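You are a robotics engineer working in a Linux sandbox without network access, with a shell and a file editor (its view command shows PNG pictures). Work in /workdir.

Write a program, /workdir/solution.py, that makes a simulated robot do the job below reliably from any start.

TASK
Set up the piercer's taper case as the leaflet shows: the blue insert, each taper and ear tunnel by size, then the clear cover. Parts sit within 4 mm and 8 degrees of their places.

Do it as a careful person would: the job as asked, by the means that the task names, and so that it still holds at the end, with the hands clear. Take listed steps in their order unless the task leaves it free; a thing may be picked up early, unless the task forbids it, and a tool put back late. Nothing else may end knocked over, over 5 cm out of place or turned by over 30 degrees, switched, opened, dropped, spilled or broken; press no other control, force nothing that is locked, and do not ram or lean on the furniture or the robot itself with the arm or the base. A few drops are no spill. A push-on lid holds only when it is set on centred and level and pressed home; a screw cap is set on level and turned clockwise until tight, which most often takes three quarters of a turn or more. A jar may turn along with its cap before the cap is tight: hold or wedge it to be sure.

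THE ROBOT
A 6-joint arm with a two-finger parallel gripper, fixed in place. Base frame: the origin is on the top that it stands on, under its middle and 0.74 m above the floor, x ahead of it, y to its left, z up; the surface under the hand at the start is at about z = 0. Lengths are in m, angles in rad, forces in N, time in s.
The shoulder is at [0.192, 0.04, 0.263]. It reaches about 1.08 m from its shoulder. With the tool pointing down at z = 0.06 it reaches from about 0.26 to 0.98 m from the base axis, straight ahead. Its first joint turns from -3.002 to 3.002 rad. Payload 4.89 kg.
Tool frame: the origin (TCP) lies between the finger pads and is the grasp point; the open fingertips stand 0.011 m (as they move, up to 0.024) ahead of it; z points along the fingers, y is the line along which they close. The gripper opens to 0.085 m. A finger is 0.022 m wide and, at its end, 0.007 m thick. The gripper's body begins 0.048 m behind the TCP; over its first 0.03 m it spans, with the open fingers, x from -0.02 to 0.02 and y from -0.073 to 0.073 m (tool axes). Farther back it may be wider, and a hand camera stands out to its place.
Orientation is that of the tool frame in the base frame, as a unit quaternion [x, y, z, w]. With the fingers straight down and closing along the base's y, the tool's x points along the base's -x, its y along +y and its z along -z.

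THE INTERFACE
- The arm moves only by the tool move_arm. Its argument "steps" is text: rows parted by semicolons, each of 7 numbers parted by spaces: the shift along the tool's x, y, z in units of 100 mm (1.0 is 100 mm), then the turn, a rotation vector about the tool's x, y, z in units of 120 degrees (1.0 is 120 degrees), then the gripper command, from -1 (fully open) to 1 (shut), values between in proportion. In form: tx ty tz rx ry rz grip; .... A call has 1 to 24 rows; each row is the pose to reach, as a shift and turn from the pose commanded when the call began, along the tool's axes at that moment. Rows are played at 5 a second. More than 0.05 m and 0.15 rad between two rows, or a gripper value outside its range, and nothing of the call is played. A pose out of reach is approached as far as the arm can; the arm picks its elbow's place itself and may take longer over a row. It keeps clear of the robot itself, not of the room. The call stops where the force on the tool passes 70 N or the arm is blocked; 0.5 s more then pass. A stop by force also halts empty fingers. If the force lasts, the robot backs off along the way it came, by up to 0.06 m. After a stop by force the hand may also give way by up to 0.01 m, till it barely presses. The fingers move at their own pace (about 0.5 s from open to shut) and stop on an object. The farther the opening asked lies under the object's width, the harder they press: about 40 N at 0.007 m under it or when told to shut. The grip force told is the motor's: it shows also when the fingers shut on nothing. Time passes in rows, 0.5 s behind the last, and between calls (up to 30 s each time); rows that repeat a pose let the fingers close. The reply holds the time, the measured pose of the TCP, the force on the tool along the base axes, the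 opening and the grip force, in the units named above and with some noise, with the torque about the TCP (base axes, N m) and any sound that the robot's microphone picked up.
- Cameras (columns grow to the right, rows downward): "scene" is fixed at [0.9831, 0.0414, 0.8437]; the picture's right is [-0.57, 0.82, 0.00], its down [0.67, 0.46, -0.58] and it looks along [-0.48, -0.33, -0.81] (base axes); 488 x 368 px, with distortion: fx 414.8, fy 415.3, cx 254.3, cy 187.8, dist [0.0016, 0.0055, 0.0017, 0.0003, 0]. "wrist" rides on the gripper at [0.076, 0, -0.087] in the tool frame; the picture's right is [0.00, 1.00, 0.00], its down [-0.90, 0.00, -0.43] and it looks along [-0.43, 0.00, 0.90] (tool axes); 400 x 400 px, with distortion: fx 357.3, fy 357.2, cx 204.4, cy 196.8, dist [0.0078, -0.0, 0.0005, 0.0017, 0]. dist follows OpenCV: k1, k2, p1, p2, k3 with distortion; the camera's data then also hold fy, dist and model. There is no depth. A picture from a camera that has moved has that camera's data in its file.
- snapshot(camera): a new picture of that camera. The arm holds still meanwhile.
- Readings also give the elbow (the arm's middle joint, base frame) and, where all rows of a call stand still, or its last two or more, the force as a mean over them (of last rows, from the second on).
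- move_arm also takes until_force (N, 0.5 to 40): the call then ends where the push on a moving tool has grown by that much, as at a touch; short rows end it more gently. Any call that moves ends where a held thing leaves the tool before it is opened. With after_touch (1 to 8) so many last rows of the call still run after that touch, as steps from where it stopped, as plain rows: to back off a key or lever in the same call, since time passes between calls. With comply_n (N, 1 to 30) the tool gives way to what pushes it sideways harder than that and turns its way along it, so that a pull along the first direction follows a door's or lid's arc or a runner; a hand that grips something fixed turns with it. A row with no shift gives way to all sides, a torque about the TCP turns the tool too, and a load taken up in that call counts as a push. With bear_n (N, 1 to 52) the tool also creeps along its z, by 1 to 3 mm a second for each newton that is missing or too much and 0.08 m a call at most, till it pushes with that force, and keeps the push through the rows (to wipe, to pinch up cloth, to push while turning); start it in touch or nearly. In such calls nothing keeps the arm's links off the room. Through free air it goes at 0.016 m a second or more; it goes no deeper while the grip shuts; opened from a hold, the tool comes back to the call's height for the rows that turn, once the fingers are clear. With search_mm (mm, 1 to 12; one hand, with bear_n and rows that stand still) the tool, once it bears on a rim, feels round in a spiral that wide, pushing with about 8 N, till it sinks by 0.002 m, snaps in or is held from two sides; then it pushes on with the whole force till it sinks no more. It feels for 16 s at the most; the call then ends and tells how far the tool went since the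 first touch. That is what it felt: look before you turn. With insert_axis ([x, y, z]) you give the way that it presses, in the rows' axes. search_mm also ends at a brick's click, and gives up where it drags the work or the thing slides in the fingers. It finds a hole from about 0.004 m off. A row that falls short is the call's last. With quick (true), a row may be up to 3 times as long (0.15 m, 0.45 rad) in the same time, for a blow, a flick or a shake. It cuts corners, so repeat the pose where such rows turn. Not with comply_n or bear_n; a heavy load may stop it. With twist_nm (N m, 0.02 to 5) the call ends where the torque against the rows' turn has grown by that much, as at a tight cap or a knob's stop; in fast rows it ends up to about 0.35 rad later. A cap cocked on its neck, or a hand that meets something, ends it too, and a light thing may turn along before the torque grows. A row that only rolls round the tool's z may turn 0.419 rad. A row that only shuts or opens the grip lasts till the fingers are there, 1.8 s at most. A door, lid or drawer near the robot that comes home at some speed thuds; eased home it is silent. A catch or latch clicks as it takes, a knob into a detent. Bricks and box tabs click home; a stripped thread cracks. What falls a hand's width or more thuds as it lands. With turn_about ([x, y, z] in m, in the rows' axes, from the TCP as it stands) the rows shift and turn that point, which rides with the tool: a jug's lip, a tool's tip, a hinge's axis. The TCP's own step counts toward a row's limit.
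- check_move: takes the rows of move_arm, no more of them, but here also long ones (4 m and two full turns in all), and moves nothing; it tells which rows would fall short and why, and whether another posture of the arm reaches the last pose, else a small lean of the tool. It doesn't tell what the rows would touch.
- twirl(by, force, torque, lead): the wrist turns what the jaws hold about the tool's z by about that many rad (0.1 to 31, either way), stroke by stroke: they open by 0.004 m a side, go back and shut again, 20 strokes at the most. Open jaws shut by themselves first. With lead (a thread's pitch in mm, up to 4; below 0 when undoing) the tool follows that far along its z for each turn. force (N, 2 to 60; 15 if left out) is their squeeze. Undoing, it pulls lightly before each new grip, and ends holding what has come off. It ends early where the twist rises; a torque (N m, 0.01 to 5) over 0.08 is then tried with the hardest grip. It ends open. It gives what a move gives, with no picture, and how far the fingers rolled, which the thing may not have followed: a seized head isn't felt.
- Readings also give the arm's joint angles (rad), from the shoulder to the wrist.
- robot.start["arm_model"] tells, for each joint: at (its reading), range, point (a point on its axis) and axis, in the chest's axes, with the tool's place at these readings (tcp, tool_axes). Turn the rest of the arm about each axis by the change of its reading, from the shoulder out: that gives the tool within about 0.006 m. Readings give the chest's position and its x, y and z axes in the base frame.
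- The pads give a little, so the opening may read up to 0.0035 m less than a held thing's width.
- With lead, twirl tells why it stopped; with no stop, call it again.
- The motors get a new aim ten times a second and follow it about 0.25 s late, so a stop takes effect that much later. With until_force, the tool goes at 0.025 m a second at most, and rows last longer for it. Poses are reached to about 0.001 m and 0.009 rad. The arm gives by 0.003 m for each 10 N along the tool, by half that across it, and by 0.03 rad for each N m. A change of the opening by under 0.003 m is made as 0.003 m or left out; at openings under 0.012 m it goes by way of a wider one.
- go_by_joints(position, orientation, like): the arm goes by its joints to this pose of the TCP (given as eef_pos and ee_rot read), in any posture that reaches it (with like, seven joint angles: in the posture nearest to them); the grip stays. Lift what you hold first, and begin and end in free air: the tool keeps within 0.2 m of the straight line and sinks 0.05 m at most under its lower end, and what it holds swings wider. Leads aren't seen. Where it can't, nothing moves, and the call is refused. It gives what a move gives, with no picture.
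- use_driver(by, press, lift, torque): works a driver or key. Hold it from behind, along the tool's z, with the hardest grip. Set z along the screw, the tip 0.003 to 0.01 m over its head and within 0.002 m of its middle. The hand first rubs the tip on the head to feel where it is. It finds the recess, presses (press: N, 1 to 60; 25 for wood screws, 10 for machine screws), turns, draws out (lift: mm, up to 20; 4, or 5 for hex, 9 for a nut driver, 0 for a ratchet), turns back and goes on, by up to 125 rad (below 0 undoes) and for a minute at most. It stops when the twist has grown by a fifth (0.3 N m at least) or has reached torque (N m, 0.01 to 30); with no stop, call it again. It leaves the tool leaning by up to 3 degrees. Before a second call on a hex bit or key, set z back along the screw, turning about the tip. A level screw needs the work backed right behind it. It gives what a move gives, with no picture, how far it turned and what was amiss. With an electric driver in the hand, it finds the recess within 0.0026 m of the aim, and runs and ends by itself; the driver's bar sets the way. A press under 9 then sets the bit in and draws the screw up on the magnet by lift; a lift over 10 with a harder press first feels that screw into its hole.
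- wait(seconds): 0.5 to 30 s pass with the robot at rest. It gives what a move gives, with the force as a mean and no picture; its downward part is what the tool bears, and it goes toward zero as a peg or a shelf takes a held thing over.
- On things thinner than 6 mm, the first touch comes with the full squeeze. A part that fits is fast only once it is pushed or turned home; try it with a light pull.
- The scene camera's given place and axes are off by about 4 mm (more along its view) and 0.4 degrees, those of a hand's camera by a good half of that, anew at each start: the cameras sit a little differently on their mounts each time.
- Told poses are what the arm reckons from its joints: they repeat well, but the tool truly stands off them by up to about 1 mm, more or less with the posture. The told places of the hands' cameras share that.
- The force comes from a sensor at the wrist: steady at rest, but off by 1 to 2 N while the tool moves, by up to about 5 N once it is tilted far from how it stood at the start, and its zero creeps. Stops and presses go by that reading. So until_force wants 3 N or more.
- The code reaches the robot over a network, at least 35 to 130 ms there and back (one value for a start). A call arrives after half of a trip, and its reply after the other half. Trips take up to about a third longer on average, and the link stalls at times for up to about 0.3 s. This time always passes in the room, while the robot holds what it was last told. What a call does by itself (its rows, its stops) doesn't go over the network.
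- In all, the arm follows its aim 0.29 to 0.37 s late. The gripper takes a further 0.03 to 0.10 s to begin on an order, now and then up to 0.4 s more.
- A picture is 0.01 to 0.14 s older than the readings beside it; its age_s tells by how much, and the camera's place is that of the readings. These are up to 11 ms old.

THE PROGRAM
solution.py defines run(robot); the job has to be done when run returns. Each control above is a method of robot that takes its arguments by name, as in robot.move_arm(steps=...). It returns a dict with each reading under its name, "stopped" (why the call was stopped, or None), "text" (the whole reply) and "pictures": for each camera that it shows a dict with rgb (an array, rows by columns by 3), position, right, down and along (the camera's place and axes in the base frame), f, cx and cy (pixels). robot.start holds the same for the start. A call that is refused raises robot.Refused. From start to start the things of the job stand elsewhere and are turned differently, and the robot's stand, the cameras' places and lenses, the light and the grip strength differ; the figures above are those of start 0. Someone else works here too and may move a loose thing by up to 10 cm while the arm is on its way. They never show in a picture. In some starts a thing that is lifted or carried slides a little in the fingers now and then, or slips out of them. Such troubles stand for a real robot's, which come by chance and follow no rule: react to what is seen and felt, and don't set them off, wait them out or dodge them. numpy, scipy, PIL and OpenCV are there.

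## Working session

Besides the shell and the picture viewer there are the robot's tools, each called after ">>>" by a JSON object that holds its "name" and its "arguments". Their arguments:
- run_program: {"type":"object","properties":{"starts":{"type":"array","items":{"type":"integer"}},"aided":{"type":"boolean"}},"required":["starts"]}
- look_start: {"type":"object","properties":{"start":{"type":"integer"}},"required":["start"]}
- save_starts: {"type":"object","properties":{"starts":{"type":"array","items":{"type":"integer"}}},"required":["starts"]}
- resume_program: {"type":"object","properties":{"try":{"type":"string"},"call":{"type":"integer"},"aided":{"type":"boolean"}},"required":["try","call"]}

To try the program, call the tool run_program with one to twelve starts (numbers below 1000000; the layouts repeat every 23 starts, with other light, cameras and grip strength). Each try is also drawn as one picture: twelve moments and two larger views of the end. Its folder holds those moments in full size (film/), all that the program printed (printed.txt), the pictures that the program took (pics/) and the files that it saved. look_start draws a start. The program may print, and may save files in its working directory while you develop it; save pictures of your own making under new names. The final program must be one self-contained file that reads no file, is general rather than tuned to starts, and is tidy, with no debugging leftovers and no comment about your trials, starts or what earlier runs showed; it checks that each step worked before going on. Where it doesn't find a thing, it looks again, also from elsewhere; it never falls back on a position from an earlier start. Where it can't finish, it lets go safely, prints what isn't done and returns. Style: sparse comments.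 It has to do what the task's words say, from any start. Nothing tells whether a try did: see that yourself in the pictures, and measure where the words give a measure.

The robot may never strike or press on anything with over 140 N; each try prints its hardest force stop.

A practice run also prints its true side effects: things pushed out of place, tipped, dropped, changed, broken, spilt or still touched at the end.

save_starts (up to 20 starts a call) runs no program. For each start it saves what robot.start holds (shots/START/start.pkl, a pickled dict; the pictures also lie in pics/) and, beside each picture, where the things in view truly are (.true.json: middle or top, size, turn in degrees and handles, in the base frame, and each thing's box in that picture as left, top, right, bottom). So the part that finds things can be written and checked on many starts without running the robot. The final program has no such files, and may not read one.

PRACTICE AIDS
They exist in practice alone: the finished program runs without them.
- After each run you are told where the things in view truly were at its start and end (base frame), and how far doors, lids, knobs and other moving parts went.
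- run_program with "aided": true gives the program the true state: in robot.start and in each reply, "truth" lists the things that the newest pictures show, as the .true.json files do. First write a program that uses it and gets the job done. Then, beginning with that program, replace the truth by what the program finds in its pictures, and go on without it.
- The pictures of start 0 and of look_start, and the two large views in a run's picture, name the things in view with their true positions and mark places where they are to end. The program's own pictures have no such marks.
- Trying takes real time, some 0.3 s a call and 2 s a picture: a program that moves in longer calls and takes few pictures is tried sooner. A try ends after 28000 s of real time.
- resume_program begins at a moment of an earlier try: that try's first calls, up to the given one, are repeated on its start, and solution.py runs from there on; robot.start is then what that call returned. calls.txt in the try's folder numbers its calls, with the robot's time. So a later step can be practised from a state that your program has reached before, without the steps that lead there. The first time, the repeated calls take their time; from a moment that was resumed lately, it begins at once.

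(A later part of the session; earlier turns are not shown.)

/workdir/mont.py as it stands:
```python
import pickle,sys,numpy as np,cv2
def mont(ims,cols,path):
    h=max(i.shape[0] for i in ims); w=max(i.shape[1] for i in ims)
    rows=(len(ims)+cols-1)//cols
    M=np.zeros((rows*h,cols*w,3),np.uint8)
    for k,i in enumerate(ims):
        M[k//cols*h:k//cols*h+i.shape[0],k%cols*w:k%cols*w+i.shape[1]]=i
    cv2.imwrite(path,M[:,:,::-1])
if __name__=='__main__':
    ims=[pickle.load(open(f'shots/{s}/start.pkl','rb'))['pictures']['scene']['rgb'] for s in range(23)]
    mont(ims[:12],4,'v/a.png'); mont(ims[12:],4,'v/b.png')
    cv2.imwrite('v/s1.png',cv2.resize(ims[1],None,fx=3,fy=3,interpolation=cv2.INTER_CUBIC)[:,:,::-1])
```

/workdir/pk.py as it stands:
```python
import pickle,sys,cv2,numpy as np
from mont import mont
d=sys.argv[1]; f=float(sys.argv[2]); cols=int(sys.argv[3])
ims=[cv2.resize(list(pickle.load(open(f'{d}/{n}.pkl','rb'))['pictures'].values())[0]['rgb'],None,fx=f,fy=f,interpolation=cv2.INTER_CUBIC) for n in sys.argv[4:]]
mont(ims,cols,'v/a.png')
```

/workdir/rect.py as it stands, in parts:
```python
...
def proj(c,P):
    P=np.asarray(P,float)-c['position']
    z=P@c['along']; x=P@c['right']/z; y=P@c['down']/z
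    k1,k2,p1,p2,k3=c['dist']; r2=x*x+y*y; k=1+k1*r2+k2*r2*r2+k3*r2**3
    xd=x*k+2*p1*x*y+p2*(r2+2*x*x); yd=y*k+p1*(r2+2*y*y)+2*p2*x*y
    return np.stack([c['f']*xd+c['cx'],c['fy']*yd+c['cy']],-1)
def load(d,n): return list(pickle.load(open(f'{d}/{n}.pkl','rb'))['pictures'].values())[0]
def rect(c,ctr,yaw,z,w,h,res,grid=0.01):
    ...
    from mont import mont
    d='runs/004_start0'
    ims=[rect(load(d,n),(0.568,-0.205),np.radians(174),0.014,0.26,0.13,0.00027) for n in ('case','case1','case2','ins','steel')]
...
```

View /workdir/v/a.png

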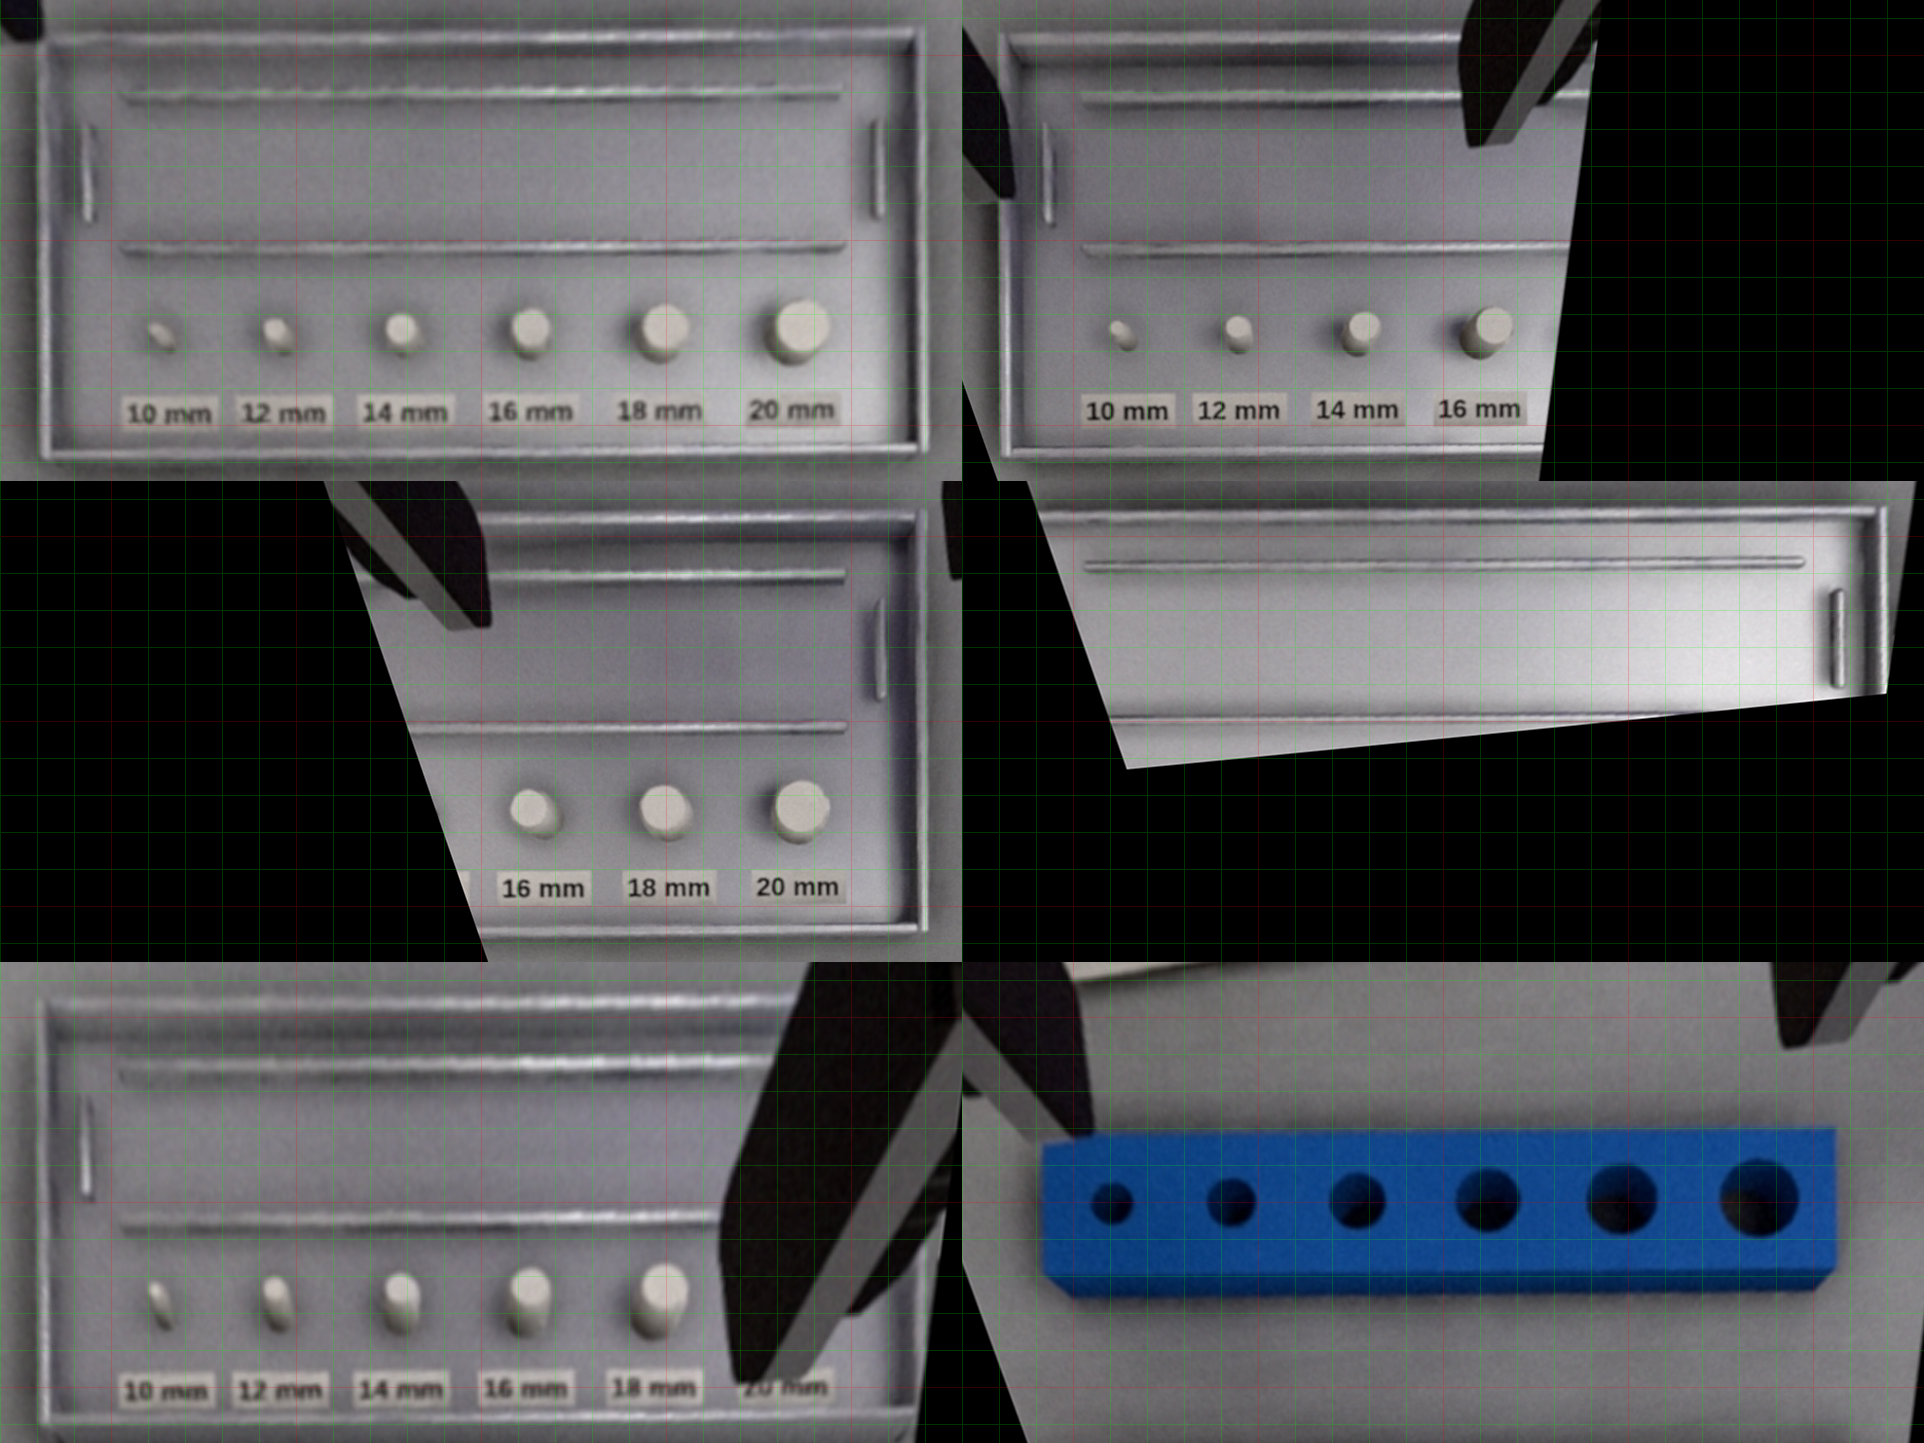

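```bash
cd /workdir; cat > base0.py <<'E'
import numpy as np, cv2, pickle, time
from scipy.spatial.transform import Rotation as Rot
def down(yaw, pitch=0.0):
    R0=np.array([[-1,0,0],[0,1,0],[0,0,-1.]])
    return Rot.from_euler('z',yaw).as_matrix()@Rot.from_euler('y',-pitch).as_matrix()@R0
class Arm:
    def __init__(s,robot):
        s.r=robot; s.last=robot.start; s.g=-1; s.n=0; s.sync()
    def sync(s): s.cp,s.cR=s.p,s.R
    @property
    def p(s): return np.array(s.last['eef_pos'])
    @property
    def R(s): return Rot.from_quat(s.last['ee_rot']).as_matrix()
    def go(s,p,R=None,g=None,step=0.045,hold=1,**kw):
        R=s.cR if R is None else R
        if g is not None: s.g=g
        while True:
            d=s.cR.T@(np.array(p)-s.cp); w=Rot.from_matrix(s.cR.T@R).as_rotvec()
            n=max(1,int(np.ceil(max(np.linalg.norm(d)/step,np.linalg.norm(w)/0.14))))
            m=min(n,24-hold)
            rows=[np.r_[d*k/n*10,w*k/n/np.radians(120),s.g] for k in range(1,m+1)]
            rows+=[rows[-1]]*hold
            t=time.time()
            s.last=s.r.move_arm(steps=';'.join(' '.join(f'{x:.6f}' for x in r) for r in rows),**kw)
            s.cp=s.cp+s.cR@d*m/n; s.cR=s.cR@Rot.from_rotvec(w*m/n).as_matrix()
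            print('move',np.round(s.cp,4),'err',np.round((s.p-s.cp)*1e3,1),np.round(Rot.from_matrix(s.R@s.cR.T).as_rotvec()*1e3),s.last['stopped'],round(time.time()-t,2),s.last['time'],s.last['contact_force'],s.last['width'],s.last['grasp_force'])
            if s.last['stopped']: s.sync(); print(s.last['text'][:300])
            if n==m or s.last['stopped']: break
        return s.last
    def snap(s,name,cam='wrist'):
        r=s.r.snapshot(camera=cam)
        r=dict(r); r['before']={k:v for k,v in s.last.items() if k!='pictures'}
        pickle.dump(r,open(f'{name}.pkl','wb'))
        return r
    def look(s,tgt,dist,yaw,pitch,name):
        R=down(yaw,pitch)
        p=np.array(tgt)-R@(np.array([0.076,0,-0.087])+dist*np.array([-0.43,0,0.903]))
        s.go(p,R)
        return s.snap(name)
E
cat base0.py > solution.py; cat >> solution.py <<'E'
def run(robot):
    a=Arm(robot)
    a.go([0.4,-0.3,0.3],down(0))
    a.go([0.56,-0.22,0.2],down(0))
    # calibration rolls
    for i,y in enumerate((0,60,0,-60,-120,-180)):
        a.go([0.56,-0.25,0.14],down(np.radians(y))); r=a.snap(f'cal{i}')
        if i==0: print(r.keys(), r['text'])
    a.go([0.56,-0.25,0.14],down(np.radians(-90)))
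    a.go([0.56,-0.28,0.08],down(np.radians(-90))); a.snap('cal6')
    a.go([0.56,-0.21,0.08],down(np.radians(-90))); a.snap('cal7')
    a.go([0.56,-0.21,0.2],down(np.radians(-90))); a.snap('cal8')
    a.go([0.72,-0.12,0.2],down(0))
    a.go([0.72,-0.12,0.06],down(0))
    p=np.array([0.72,-0.12,0.06])
    print('small moves')
    for d in ([0,0,0],[0,0,0],[.3,0,0],[.3,0,0],[.3,0,0],[-.3,0,0],[-.3,0,0],[0,.5,0],[0,.5,0],[0,-.5,0],[0,0,-10],[0,0,10],[0,0,-10],[0,0,0]):
        p=p+np.array(d)*1e-3; a.go(p)
    print(robot.wait(seconds=2)['eef_pos'])
    for g in (-1,0,0.5,0.8):
        a.go([0.72,-0.12,0.035],g=g,hold=3); a.snap(f'fing{g}')
        a.go([0.72,-0.12,0.0],until_force=4,step=0.002,hold=0)
        r=robot.wait(seconds=0.6); print(r['eef_pos'],r['contact_force'],r['width'])
        a.go([0.72,-0.12,0.035])
    a.go([0.72,-0.12,0.2],g=-1)
    # side views
    a.go([0.5,0.0,0.2],down(0))
    a.go([0.5,0.0,0.2],down(-np.pi/2))
    a.look([0.607,-0.085,0.04],0.17,-np.pi/2,0.75,'st1')
    a.look([0.607,-0.085,0.04],0.17,-np.pi/2,0.35,'st2')
    a.look([0.431,-0.056,0.008],0.16,-np.pi/2,0.75,'tu1')
    a.look([0.431,-0.056,0.008],0.16,-np.pi/2,0.0,'tu2')
    a.look([0.398,-0.136,0.008],0.16,-np.pi/2,0.75,'tu3')
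    a.look([0.32,-0.25,0.014],0.19,-np.pi/2,0.7,'tu4')
    a.go([0.33,-0.2,0.2],down(-np.pi/2))
    a.look([0.269,-0.367,0.105],0.2,-np.pi/2,0.8,'cov1')
    a.look([0.269,-0.367,0.105],0.18,-np.pi/2,0.0,'cov2')
    a.look([0.269,-0.367,0.105],0.18,-np.pi*0.95,0.0,'cov3')
    a.look([0.269,-0.367,0.105],0.20,-np.pi*0.95,0.6,'cov4')
    a.go([0.5,-0.2,0.25],down(-np.pi/2))
    a.look([0.85,-0.28,0.04],0.19,-np.pi/2,0.75,'rk1')
    a.look([0.85,-0.28,0.04],0.19,-np.pi/3,0.75,'rk2')
    a.look([0.80,-0.32,0.04],0.19,-np.pi/6,0.75,'rk3')
E
```

```text
(no output)
```

>>> {"name": "run_program", "arguments": {"starts": [0]}}

```text
start 0: the program ran to its end; ended at 117 s after 89 calls; force stops 1, the hardest at 72 N; side effects: none; picture: runs/005_start0/film.png
truly, at the start (base frame, m): taper case middle [0.568, -0.205, 0.007], turned 174.0 degrees; taper insert middle [0.553, -0.331, 0.008], turned 173.0 degrees; taper middle [0.826, -0.278, 0.041], turned 180.0 degrees; ear tunnel middle [0.316, -0.253, 0.014], turned 177.0 degrees; taper middle [0.77, -0.336, 0.042], turned 180.0 degrees; ear tunnel middle [0.391, -0.222, 0.014], turned 112.0 degrees; taper middle [0.882, -0.336, 0.044], turned 180.0 degrees; ear tunnel middle [0.256, -0.073, 0.008], turned -42.0 degrees; taper middle [0.882, -0.278, 0.045], turned 180.0 degrees; ear tunnel middle [0.253, -0.284, 0.011], turned -114.0 degrees; taper middle [0.826, -0.336, 0.047], turned 180.0 degrees; ear tunnel middle [0.398, -0.136, 0.008], turned -43.0 degrees; taper middle [0.607, -0.085, 0.042], turned 74.0 degrees; ear tunnel middle [0.431, -0.056, 0.008], turned -114.0 degrees; case cover middle [0.269, -0.367, 0.058], turned 179.0 degrees; twine reel middle [0.19, -0.56, 0.03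], turned 130.0 degrees
truly, at the end (base frame, m): taper case middle [0.605, -0.243, 0.007], turned 174.0 degrees; taper middle [0.826, -0.278, 0.041], turned 180.0 degrees; ear tunnel middle [0.316, -0.253, 0.014], turned 177.0 degrees; taper middle [0.77, -0.336, 0.042], turned 180.0 degrees; taper middle [0.882, -0.336, 0.044], turned 180.0 degrees; ear tunnel middle [0.256, -0.073, 0.008], turned -42.0 degrees; taper middle [0.882, -0.278, 0.045], turned 180.0 degrees; ear tunnel middle [0.253, -0.284, 0.011], turned -114.0 degrees; taper middle [0.826, -0.336, 0.047], turned 180.0 degrees; ear tunnel middle [0.398, -0.136, 0.008], turned -43.0 degrees; taper middle [0.678, -0.113, 0.011], turned 76.0 degrees; ear tunnel middle [0.433, -0.05, 0.008], turned -113.0 degrees; case cover middle [0.269, -0.367, 0.058], turned 179.0 degrees; drying rack middle [0.826, -0.307, 0.009], turned 180.0 degrees; leaflet middle [0.717, -0.506, 0.133], turned -178.0 degrees; drip board middle [0.317, -0.226, 0.003], turned 177.0 degrees
-0.2 -0.3  0.1] [-0. -2.  0.] None 0.6 78.2 [0.6, -0.4, 0.4] 0.0075 0.0
move [ 0.72 -0.12  0.2 ] err [-0.3 -0.3  0.5] [-2. -4.  0.] None 0.87 80.0 [0.7, -0.5, 0.0] 0.0852 0.1
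move [ 0.5 -0.   0.2] err [-0.8 -0.7 -0.4] [-2. -4. -2.] None 1.03 82.2 [0.6, -0.4, 0.3] 0.0852 0.1
move [ 0.5 -0.   0.2] err [-0.5 -1.  -0.7] [ 0. -3. -0.] None 1.83 85.5 [0.5, -0.6, 0.2] 0.0852 0.1
move [ 0.607  -0.0418  0.0906] err [-0.4  0.1 -0.1] [-2.  4. -0.] None 1.16 87.7 [0.5, 0.8, 1.8] 0.0852 0.0
move [ 0.607  -0.0649  0.1035] err [-0.5 -0.4  0.3] [ 2. -1.  2.] None 0.79 89.4 [0.8, 0.2, 1.1] 0.0852 0.1
move [ 0.431  -0.0221  0.055 ] err [-0.6 -1.5  0.3] [-3. -3.  1.] None 1.05 91.4 [1.1, 0.7, 1.9] 0.0852 0.1
move [ 0.431  -0.0632  0.0655] err [-0.5 -0.6  0.5] [-4.  1.  3.] None 1.14 93.7 [0.3, -0.2, 0.1] 0.0852 0.1
move [ 0.398  -0.1021  0.055 ] err [-0.1 -1.1  0.2] [-4.  0.  4.] None 1.11 96.0 [0.8, 0.9, 1.9] 0.0852 0.1
move [ 0.32   -0.1912  0.075 ] err [ 3.6  4.2 -0.6] [3. 3. 4.] None 0.79 97.5 [1.2, 0.2, 1.4] 0.0852 0.1
move [ 0.33 -0.2   0.2 ] err [  -6.2   13.  -125.6] [-702.    3.    3.] None 0.62 98.6 [0.9, 0.5, 1.4] 0.0852 0.0
move [ 0.269  -0.2929  0.163 ] err [ 52.9 102.7 -88. ] [72. -3.  3.] None 0.59 99.5 [0.5, 0.8, 1.6] 0.0852 0.1
move [ 0.269  -0.3656  0.1805] err [  52.7  175.4 -105.5] [-728.   -4.    1.] None 0.64 100.6 [1.0, 1.2, 1.8] 0.0852 0.0
move [ 0.2704 -0.3668  0.1805] err [  52.7  175.4 -104.6] [-728.   -2.   -1.] None 1.96 103.9 [0.7, 0.4, 1.6] 0.0852 0.1
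move [ 0.3294 -0.3574  0.1766] err [  52.4  169.9 -109.6] [-722.   -4.    6.] None 1.43 106.9 [-0.9, 1.9, 0.4] 0.0852 0.0
move [ 0.5  -0.2   0.25] err [  52.9  179.4 -232.8] [-728.   -3.   -0.] None 2.27 111.1 [0.8, 0.5, 1.7] 0.0852 0.0
move [ 0.85   -0.2182  0.098 ] err [-289.7  195.6  -82.9] [9. 4. 2.] stopped in row 2: the force on the tool passed its limit at 72 N (the readings are from after the stop); the commanded pose is now the measured one 0.65 112.1 [0.9, 1.1, 2.3] 0.0852 0.1
time: 112.1
eef_pos: [0.5603, -0.0226, 0.0151]
ee_rot: [0.658, 0.66, -0.257, 0.255]
contact_force: [0.9, 1.1, 2.3]
wrist_torque: [0.1, 0.1, -0.1]
width: 0.0852
grasp_force: 0.1
joint angles: [0.014, 0.759, 0.0, 2.098, 2.845, 2.313, 1.585]
elbow: [0.3532, 0.011, 0.5711]
joints allow a turn about the 
move [ 0.8191 -0.2265  0.098 ] err [-0.1 -0.2  1.3] [-5. -3. -3.] None 1.99 114.8 [1.8, 0.1, 2.0] 0.0852 0.1
move [ 0.7465 -0.2891  0.098 ] err [ 0.3 -0.   1.6] [-6. -3.  2.] None 1.17 116.6 [2.0, -0.1, 1.9] 0.0852 0.1
```

```bash
cd /workdir; cut -c1-330 runs/005_start0/printed.txt | head -75; sed -n '66,80p' runs/005_start0/calls.txt
```

```text
move [ 0.4 -0.3  0.3] err [-0.1  0.1 -0.5] [0. 2. 0.] None 1.11 1.9 [0.3, 0.0, 0.5] 0.0852 0.0
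move [ 0.56 -0.22  0.2 ] err [-0.4  0.7 -0.7] [0. 2. 0.] None 0.98 3.9 [-0.3, -0.3, 0.1] 0.0852 0.1
move [ 0.56 -0.25  0.14] err [ 0.  -0.2 -0.5] [2. 2. 0.] None 0.7 5.3 [0.1, 0.1, 0.4] 0.0852 0.1
dict_keys(['stopped', 'text', 'taken', 'pictures', 'before']) taken
move [ 0.56 -0.25  0.14] err [ 0.3 -0.1 -0.6] [ 2.  1. -3.] None 1.32 7.9 [0.1, -0.1, 0.7] 0.0852 0.1
move [ 0.56 -0.25  0.14] err [ 0.3 -0.2 -0.6] [-0.  0.  2.] None 1.33 10.6 [0.4, -0.2, 0.4] 0.0852 0.1
move [ 0.56 -0.25  0.14] err [ 0.3 -0.3 -0.7] [-2.  1.  2.] None 1.21 13.3 [0.3, -0.1, -0.1] 0.0852 0.1
move [ 0.56 -0.25  0.14] err [ 0.4 -0.5 -0.7] [-0.  4.  0.] None 1.54 16.0 [0.1, -0.1, 0.5] 0.0852 0.1
move [ 0.56 -0.25  0.14] err [ 0.   0.  -0.8] [-2.  2. -2.] None 1.4 18.6 [0.1, -0.2, 0.3] 0.0852 0.1
move [ 0.56 -0.25  0.14] err [ 0.1  0.1 -0.2] [-0. -3.  0.] None 1.81 22.1 [0.0, -0.5, -0.1] 0.0852 0.1
move [ 0.56 -0.28  0.08] err [ 0.  -0.1 -0.2] [ 1. -4. -0.] None 0.88 23.5 [0.4, -0.1, 0.7] 0.0852 0.0
move [ 0.56 -0.21  0.08] err [-0.4 -0.2 -0.4] [ 0. -3. -0.] None 0.87 25.0 [0.4, 0.0, 0.1] 0.0852 0.1
move [ 0.56 -0.21  0.2 ] err [ 0.1 -0.1 -0.6] [ 0. -3. -0.] None 0.85 26.6 [0.4, -0.1, 0.0] 0.0852 0.0
move [ 0.72 -0.12  0.2 ] err [ 0.3  0.1 -0.4] [ 0. -0.  0.] None 1.8 30.1 [-0.1, -0.4, 0.0] 0.0852 0.1
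move [ 0.72 -0.12  0.06] err [ 0.2 -0.3 -0.5] [-0. -0. -2.] None 1.3 31.9 [0.0, 0.1, 0.4] 0.0852 0.0
small moves
move [ 0.72 -0.12  0.06] err [ 0.2 -0.3 -0.3] [-0. -0. -2.] None 0.59 33.0 [0.7, -0.1, 0.1] 0.0852 0.1
move [ 0.72 -0.12  0.06] err [ 0.2 -0.3 -0.3] [-0. -0. -2.] None 0.62 34.2 [0.4, -0.2, 0.5] 0.0852 0.1
move [ 0.7203 -0.12    0.06  ] err [-0.1 -0.3 -0.3] [-0. -0. -2.] None 0.61 35.4 [0.3, -0.5, 0.1] 0.0852 0.0
move [ 0.7206 -0.12    0.06  ] err [-0.4 -0.3 -0.3] [-0. -0. -2.] None 0.76 36.5 [0.4, -0.2, 0.2] 0.0852 0.0
move [ 0.7209 -0.12    0.06  ] err [-0.7 -0.3 -0.3] [-0. -0. -2.] None 0.59 37.7 [0.5, -0.6, 0.5] 0.0852 0.1
move [ 0.7206 -0.12    0.06  ] err [-0.4 -0.3 -0.3] [-0. -0. -2.] None 0.55 38.9 [0.4, -0.5, 0.5] 0.0852 0.0
move [ 0.7203 -0.12    0.06  ] err [-0.2 -0.3 -0.3] [-0. -0. -2.] None 0.54 40.0 [0.1, -0.1, -0.1] 0.0852 0.0
move [ 0.7203 -0.1195  0.06  ] err [-0.1 -0.8 -0.3] [-0. -0. -2.] None 0.6 41.2 [0.2, 0.1, 0.1] 0.0852 0.1
move [ 0.7203 -0.119   0.06  ] err [ 0.3  0.  -0.2] [-0. -0. -2.] None 0.77 42.4 [0.3, -0.3, 0.3] 0.0852 0.0
move [ 0.7203 -0.1195  0.06  ] err [ 0.3  0.5 -0.2] [-0. -0. -2.] None 0.69 43.5 [0.3, -0.5, 0.4] 0.0852 0.0
move [ 0.7203 -0.1195  0.05  ] err [-0.3 -0.2 -0.2] [-0. -0. -2.] None 0.7 44.7 [0.8, 0.1, 0.2] 0.0852 0.0
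move [ 0.7203 -0.1195  0.06  ] err [-0.2 -0.1 -1. ] [-0. -0. -2.] None 0.68 45.9 [0.4, 0.0, -0.2] 0.0852 0.0
move [ 0.7203 -0.1195  0.05  ] err [-0.1 -0.1 -0.8] [-0. -0. -2.] None 0.7 47.0 [0.4, 0.1, 0.4] 0.0852 0.1
move [ 0.7203 -0.1195  0.05  ] err [-0.1 -0.1 -0.8] [-0. -0. -2.] None 0.85 48.2 [0.2, 0.4, 0.3] 0.0852 0.0
[0.7202, -0.1196, 0.0492]
move [ 0.72  -0.12   0.035] err [-0.3 -0.4 -0.8] [-0. -0. -2.] None 0.86 52.4 [0.5, -0.2, 0.2] 0.0852 0.0
move [ 0.72 -0.12  0.  ] err [-0.3 -0.2 10.3] [-0. -0. -2.] stopped in row 15: the force on the tool changed by as much as was asked; the commanded pose now lies on the row's line, as far along as the tool got 1.99 56.0 [0.5, 0.5, 1.4] 0.0852 0.3
time: 56.0
eef_pos: [0.7197, -0.1202, 0.0103]
ee_rot: [0.001, 1.0, 0.0, 0.0]
contact_force: [0.5, 0.5, 1.4]
wrist_torque: [-0.06, 0.05, 0.01]
width: 0.0852
grasp_force: 0.3
joint angles: [-0.382, 0.812, 0.0, 1.642, 2.454, 1.571, -0.38]
elbow: [0.3491, -0.1078, 0.555]
joints allow a turn about the to
[0.7197, -0.1202, 0.0103] [0.1, 0.2, 1.1] 0.0852
move [ 0.72  -0.12   0.035] err [0.3 0.5 0.1] [0. 0. 0.] None 0.67 58.4 [0.7, -0.1, 0.3] 0.0852 0.1
move [ 0.72  -0.12   0.035] err [ 0.2  0.5 -0.1] [0. 0. 0.] None 1.28 60.4 [0.5, -0.3, -0.4] 0.0428 0.1
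move [ 0.72 -0.12  0.  ] err [ 0.4  0.3 21.5] [0. 0. 0.] stopped in row 9: the force on the tool changed by as much as was asked; the commanded pose now lies on the row's line, as far along as the tool got 1.46 62.9 [0.4, -0.3, 0.6] 0.0428 0.3
time: 62.9
eef_pos: [0.7204, -0.1197, 0.0215]
ee_rot: [0.001, 1.0, 0.0, 0.0]
contact_force: [0.4, -0.3, 0.6]
wrist_torque: [0.06, 0.06, 0.0]
width: 0.0428
grasp_force: 0.3
joint angles: [-0.38, 0.792, 0.0, 1.641, 2.433, 1.571, -0.379]
elbow: [0.344, -0.106, 0.561]
joints allow a turn about the tool'
[0.7204, -0.1197, 0.0215] [0.2, -0.1, 0.3] 0.0428
move [ 0.72  -0.12   0.035] err [-0.5 -0.2  0.3] [0. 0. 0.] None 0.84 65.3 [0.9, 0.1, 0.1] 0.0428 0.1
move [ 0.72  -0.12   0.035] err [-0.5 -0.2  0.3] [0. 0. 0.] None 0.94 67.1 [0.5, 0.3, -0.1] 0.0216 0.1
move [ 0.72 -0.12  0.  ] err [-0.5 -0.4 23.7] [0. 0. 0.] stopped in row 8: the force on the tool changed by as much as was asked; the commanded pose now lies on the row's line, as far along as the tool got 1.36 69.5 [0.6, -0.2, 1.2] 0.0216 0.0
time: 69.5
eef_pos: [0.7195, -0.1204, 0.0237]
ee_rot: [0.001, 1.0, 0.0, 0.0]
contact_force: [0.6, -0.2, 1.2]
wrist_torque: [0.04, 0.07, 0.0]
width: 0.0216
grasp_force: 0.0
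joint angles: [-0.382, 0.789, 0.0, 1.642, 2.431, 1.571, -0.38]
elbow: [0.3421, -0.106, 0.563]
joints allow a turn about the tool
[0.7195, -0.1204, 0.0237] [0.3, -0.4, 0.8] 0.0216
move [ 0.72  -0.12   0.035] err [ 0.3  0.2 -0.1] [-0. -2.  0.] None 0.65 71.8 [0.6, 0.2, 0.3] 0.0216 0.1
move [ 0.72  -0.12   0.035] err [ 0.3  0.2 -0.1] [-0. -2.  0.] None 0.9 73.6 [0.4, -0.2, 0.1] 0.0075 0.1
move [ 0.72 -0.12  0.  ] err [ 0.7  0.4 23.7] [0. 0. 0.] stopped in row 8: the force on the tool changed by as much as was asked; the commanded pose now lies on the row's line, as far along as the tool got 1.32 75.9 [-0.1, -0.4, 0.5] 0.0075 0.1
66 91.4 s move_arm
67 91.5 s snapshot
68 93.7 s move_arm
69 93.8 s snapshot
70 96.0 s move_arm
71 96.1 s snapshot
72 97.5 s move_arm
73 97.6 s snapshot
74 98.6 s move_arm
75 99.5 s move_arm
76 99.7 s snapshot
77 100.6 s move_arm
78 100.7 s snapshot
79 103.9 s move_arm
80 104.0 s snapshot
```

```bash
cd /workdir; python3 - <<'E'
import pickle
for n in ('tu4','cov1','cov2'):
    r=pickle.load(open(f'runs/005_start0/{n}.pkl','rb')); print(r['before']['text'][:900]); print([k for k in r['before']]); print()
E
python3 pk.py runs/005_start0 1.6 3 st1 st2 tu1 tu3 tu4 rk3
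```

```text
time: 97.5
eef_pos: [0.3236, -0.187, 0.0744]
ee_rot: [0.663, 0.666, -0.242, 0.241]
contact_force: [1.2, 0.2, 1.4]
wrist_torque: [0.11, 0.14, -0.11]
width: 0.0852
grasp_force: 0.1
joint angles: [-0.648, 0.731, 0.0, 2.786, 3.986, 2.11, 0.787]
elbow: [0.2909, -0.1662, 0.5791]
out of reach, approached as far as the arm can: row 3 (row 3: the arm would meet the robot's body; short by 0.006 m and 0.0 rad)
joints allow a turn about the tool's z of: [2.269, -3.84]
chest position: [0.0001, -0.0, 0.263]
chest axes: [[1.0, -0.0001, 0.0], [0.0001, 1.0, 0.0], [0.0, 0.0, 1.0]]
['stopped', 'text', 'time', 'eef_pos', 'ee_rot', 'contact_force', 'wrist_torque', 'width', 'grasp_force', 'joint angles', 'elbow', 'out of reach, approached as far as the arm can', "joints allow a turn about the tool's z of", 'chest position', 'chest axes']

time: 99.5
eef_pos: [0.3219, -0.1902, 0.075]
ee_rot: [0.66, 0.661, -0.25, 0.253]
contact_force: [0.5, 0.8, 1.6]
wrist_torque: [0.08, 0.08, -0.08]
width: 0.0852
grasp_force: 0.1
joint angles: [-0.648, 0.777, 0.0, 2.786, 4.06, 2.126, 0.777]
elbow: [0.3019, -0.1743, 0.566]
out of reach, approached as far as the arm can: row 1 (row 1: the arm would meet the robot's body; short by 0.016 m and 0.105 rad)
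joints allow a turn about the tool's z of: [0.0, -3.84]
chest position: [0.0001, -0.0, 0.263]
chest axes: [[1.0, 0.0, 0.0], [0.0, 1.0, 0.0], [0.0, 0.0, 1.0]]
['stopped', 'text', 'time', 'eef_pos', 'ee_rot', 'contact_force', 'wrist_torque', 'width', 'grasp_force', 'joint angles', 'elbow', 'out of reach, approached as far as the arm can', "joints allow a turn about the tool's z of", 'chest position', 'chest axes']

time: 100.6
eef_pos: [0.3217, -0.1902, 0.075]
ee_rot: [0.66, 0.661, -0.25, 0.253]
contact_force: [1.0, 1.2, 1.8]
wrist_torque: [0.08, 0.12, -0.12]
width: 0.0852
grasp_force: 0.0
joint angles: [-0.648, 0.778, 0.0, 2.786, 4.061, 2.128, 0.777]
elbow: [0.3019, -0.1743, 0.566]
out of reach, approached as far as the arm can: row 1 (row 1: the arm would meet the robot's body; short by 0.012 m and 0.14 rad)
joints allow a turn about the tool's z of: [0.0, -3.84]
chest position: [0.0001, -0.0, 0.263]
chest axes: [[1.0, 0.0, 0.0], [0.0, 1.0, 0.0], [0.0, 0.0, 1.0]]
['stopped', 'text', 'time', 'eef_pos', 'ee_rot', 'contact_force', 'wrist_torque', 'width', 'grasp_force', 'joint angles', 'elbow', 'out of reach, approached as far as the arm can', "joints allow a turn about the tool's z of", 'chest position', 'chest axes']
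```

View /workdir/v/a.png

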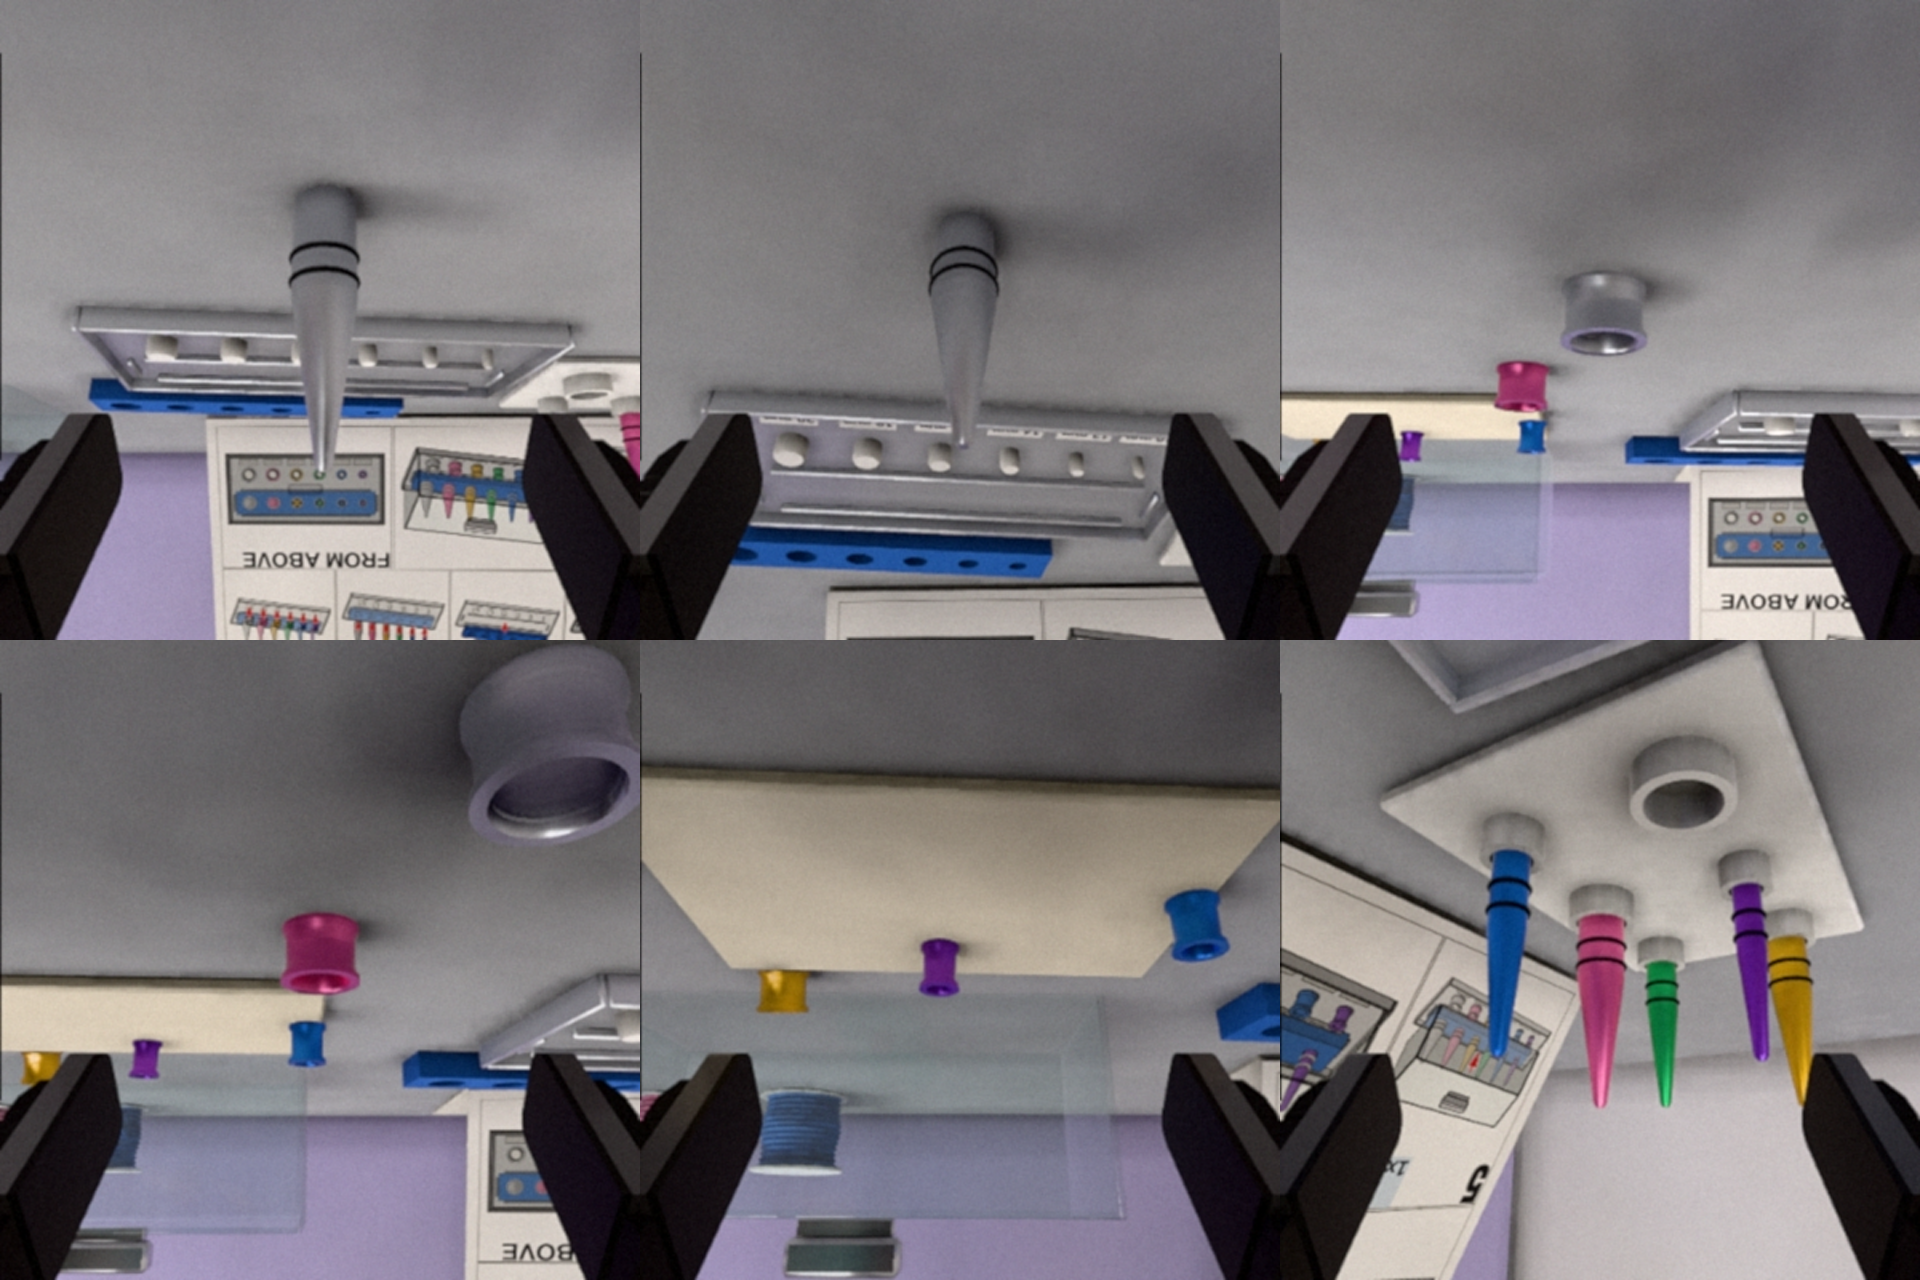

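```bash
cd /workdir; cat > geo0.py <<'E'
import pickle,sys,cv2,numpy as np
from scipy.spatial.transform import Rotation as Rot
from scipy.optimize import least_squares
from rect import *
def corr(c,e):
    A=np.stack([c['right'],c['down'],c['along']],1); A=Rot.from_matrix(A).as_matrix()
    B=A@Rot.from_rotvec(e[3:]).as_matrix()
    return dict(c,position=c['position']+A@e[:3],right=B[:,0],down=B[:,1],along=B[:,2])
def circ(x,y,z,r,n=32):
    a=np.arange(n)*2*np.pi/n
    return np.c_[x+r*np.cos(a),y+r*np.sin(a),z+0*a],np.c_[np.cos(a),np.sin(a),0*a]
def line(p,q,nrm,n):
    t=(np.arange(n)+.5)/n
    return np.outer(1-t,p)+np.outer(t,q),np.tile(nrm,(n,1))
def place(pose,P,vec=False):
    R=Rot.from_euler('z',pose[2]).as_matrix()
    return P@R.T+(0 if vec else np.r_[pose[:2],0])
def edges(ch,uv,n,rad):
    s=np.arange(-rad-1,rad+1.01,0.25)
    m=(uv[:,None]+s[None,:,None]*n[:,None]).astype(np.float32)
    pr=cv2.remap(ch,m[...,0].copy(),m[...,1].copy(),cv2.INTER_CUBIC)
    g=pr[:,8:]-pr[:,:-8]; s=s[4:-4]
    k=g.argmax(1); i=np.arange(len(k)); top=g[i,k]
    w=np.clip(g-0.6*top[:,None],0,None)*(abs(s[None]-s[k][:,None])<2)
    return (w*s).sum(1)/(w.sum(1)+1e-9),top
cams=[load('runs/005_start0',f'cal{i}') for i in range(9)]+[load('runs/004_start0',n) for n in ('case','case1','case2','ins','steel')]
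def model(x):
    ins,case=x[6:9],x[9:12]; hx=x[12:18]; hr=x[18:24]; px=x[24:30]; pr=x[30:36]; pz=x[36]
    out=[]
    for i in range(6):
        P,N=circ(hx[i],0,0.015,hr[i]); out.append((place(ins,P),place(ins,N,1),0))
    for i in range(6):
        P,N=circ(px[i],-0.024,pz,pr[i]); out.append((place(case,P),place(case,N,1),1))
    return out
x0=np.r_[np.zeros(6),0.5535,-0.331,np.radians(173.2),0.568,-0.205,np.radians(174.2),np.array([-88.4,-56.3,-22.3,13.1,49.3,86.3])/1e3,(np.arange(6)+5.6)/1e3,np.array([-88.4,-56.3,-22.3,13.1,49.3,86.3])/1e3,(np.arange(6)+2.4)/1e3,0.015]
x=x0.copy()
for rad in (5,3,2,1.5):
    obs=[]
    for ci,c in enumerate(cams):
        f=cv2.GaussianBlur(c['rgb'].astype(np.float32),(0,0),0.6); cc=corr(c,x[:6])
        dark=cv2.dilate((cv2.blur(f.max(2),(9,9))<45).astype(np.uint8),np.ones((9,9))); dark[:250]=0
        for mi,(P,N,k) in enumerate(model(x)):
            uv=proj(cc,P); T=np.cross(N,[0,0,1]); t=proj(cc,P+1e-4*T)-uv; n=np.c_[t[:,1],-t[:,0]]; n/=np.linalg.norm(n,axis=1)[:,None]
            n*=np.sign(((proj(cc,P+1e-4*N)-uv)*n).sum(1))[:,None]
            if uv.min()<8 or uv.max()>392: continue
            if (uv[:,1].max()>252) and (abs(uv[:,0]-204).max()>115): continue
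            ch=f[...,2].copy() if k==0 else -(f[...,0]*1.5-f[...,2]*.5)
            d,g=edges(ch,uv,n,rad); ok=g>8
            if ok.sum()>15: obs.append((ci,mi,ok,(uv+d[:,None]*n)[ok],n[ok]))
    def res(x,split=False):
        M=model(x); C=[corr(c,x[:6]) for c in cams]
        r=[((proj(C[ci],M[mi][0][ok])-q)*n).sum(1) for ci,mi,ok,q,n in obs]
        if split: return r
        return np.concatenate(r+[(x[12:18].mean()-x0[12:18].mean())[None]*1e5,(x[24:30].mean()-x0[24:30].mean())[None]*1e5])
    x=least_squares(res,x,loss='soft_l1',f_scale=0.4,x_scale=1e-3).x
    print(rad,len(obs),np.std(res(x)))
np.set_printoptions(precision=2,suppress=True)
print('cal',x[:6]*1e3);print(x[6:8]*1e3,np.degrees(x[8]),x[9:11]*1e3,np.degrees(x[11]));print((x[12:36]*1e3).reshape(4,6),x[36])
r=res(x,True)
for ci in range(len(cams)):
    rr=[(a,o[4]) for a,o in zip(r,obs) if o[0]==ci]
    if rr:
        a=np.concatenate([q[0] for q in rr]);n=np.concatenate([q[1] for q in rr]); print(ci,len(rr),np.linalg.lstsq(n,a,rcond=None)[0],a.std())
np.save('cal0.npy',x)
E
python3 geo0.py
```

```text
5 102 0.6469843542484198
3 106 0.4320491987812455
2 106 0.3769141009317217
1.5 106 0.3321764396754061
cal [ 1.31 -1.3   1.09 -2.99 -0.06  0.43]
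[ 555.11 -330.96] 173.47340423664727 [ 568.94 -205.  ] 174.33215379035488
[[-87.93 -55.94 -22.01  12.92  48.86  85.79]
 [  5.44   6.5    7.48   8.48   9.46  10.42]
 [-87.92 -55.92 -21.99  12.91  48.88  85.74]
 [  1.89   2.93   3.94   4.91   5.88   6.81]] 0.013916071803632924
0 10 [-0.01  0.13] 0.23826581115316817
1 8 [-0.13 -0.18] 0.35841318114026793
2 10 [-0.1  -0.18] 0.3113683980973359
3 9 [ 0.21 -0.1 ] 0.2603327928915233
4 10 [-0.37  0.32] 0.4680003351795952
5 9 [-0.18  0.06] 0.385969824986179
6 3 [0.28 0.01] 0.218389456675615
7 7 [ 0.27 -0.16] 0.33779676438262435
8 12 [0.13 0.09] 0.270158817859866
9 11 [0.13 0.06] 0.280374675338299
10 4 [-0.1  -0.24] 0.44877595217255367
11 3 [0.06 0.31] 0.38227672192265505
12 6 [-0.19  0.08] 0.19929536263968647
13 4 [-0.02  0.02] 0.256815463603523
```

```bash
cd /workdir; cat > geo1.py <<'E'
from rect import *
from mont import mont
from scipy.spatial.transform import Rotation as Rot
src=open('geo0.py').read().split('cams=')[0]; exec(src)
x=np.load('cal0.npy')
L=lambda d,n: corr(load('runs/00%d_start0'%d,n),x[:6])
def tri(feature,cams,pose,rng,axis,other,zs,fn):
    best=[]
    for z in zs:
        prof=[]
        for c in cams:
            u=np.arange(*rng,0.0001); v=np.linspace(*other,40); U,V=np.meshgrid(u,v)
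            P=np.stack([U,V,0*U+z] if axis==0 else [V,U,0*U+z],-1)
            m=proj(c,place(pose,P.reshape(-1,3)).reshape(P.shape)).astype(np.float32)
            prof.append(fn(cv2.remap(c['rgb'].astype(np.float32),m[...,0].copy(),m[...,1].copy(),cv2.INTER_CUBIC)).mean(0))
        best.append((u,prof))
    return best
cs=[L(5,'cal0'),L(5,'cal3'),L(5,'cal5'),L(5,'cal7'),L(4,'case1'),L(4,'case2')]
ims=[rect(c,x[9:11],x[11],0.004,0.26,0.13,0.00027) for c in cs]
mont(ims,2,'v/a.png')
# insert edges
for c in (L(5,'cal0'),L(5,'cal5'),L(4,'ins'),L(5,'cal8')):
    o=[]
    for ax,rng,oth in ((0,(-.112,-.102),(-.01,.01)),(0,(.102,.112),(-.01,.01)),(1,(-.024,-.014),(-.05,.05)),(1,(.014,.024),(-.05,.05))):
        u,p=tri(0,[c],x[6:9],rng,ax,oth,[0.015],lambda f:f[...,2]-f[...,0])[0]
        g=abs(np.gradient(cv2.GaussianBlur(p[0][None],(0,0),3)[0])); o.append(u[g.argmax()]*1e3)
    print(np.round(o,1))
def side(c,p,w,z0,z1,res):
    d=np.array(p)-c['position'][:2]; d/=np.linalg.norm(d); r=np.array([d[1],-d[0]])
    u=(np.arange(int(w/res))+.5)*res-w/2; z=z1-(np.arange(int((z1-z0)/res))+.5)*res
    U,Z=np.meshgrid(u,z); m=proj(c,np.stack([p[0]+r[0]*U,p[1]+r[1]*U,Z],-1)).astype(np.float32)
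    im=cv2.remap(c['rgb'],m[...,0].copy(),m[...,1].copy(),cv2.INTER_CUBIC); o=im.copy()
    for k in range(-30,31):
        col=(255,0,0) if k%2==0 else (0,255,0)
        X=int(round((k*.005+w/2)/res-.5)); Y=int(round((z1-k*.005)/res-.5))
        cv2.line(o,(X,0),(X,9999),col,1); cv2.line(o,(0,Y),(9999,Y),col,1)
    return cv2.addWeighted(im,0.75,o,0.25,0)
ims=[side(L(5,'st1'),(0.608,-0.085),0.03,-0.005,0.095,0.0001)]+[side(L(5,'rk3'),p,0.03,-0.005,0.095,0.0001) for p in ((.771,-.336),(.827,-.336),(.827,-.278))]
ims+=[np.vstack([side(L(5,n),p,0.03,-0.005,0.028,0.0001) for n,p in (('tu1',(.432,-.056)),('tu3',(.399,-.136)),('tu4',(.317,-.253)))])]
mont(ims,5,'v/b.png')
E
python3 geo1.py
```

```text
[-106.2  102.   -22.2   18.7]
[-112.   106.5  -23.1   18.8]
[-106.8  106.4  -19.3   18.6]
[-106.5  106.8  -19.    18.8]
```

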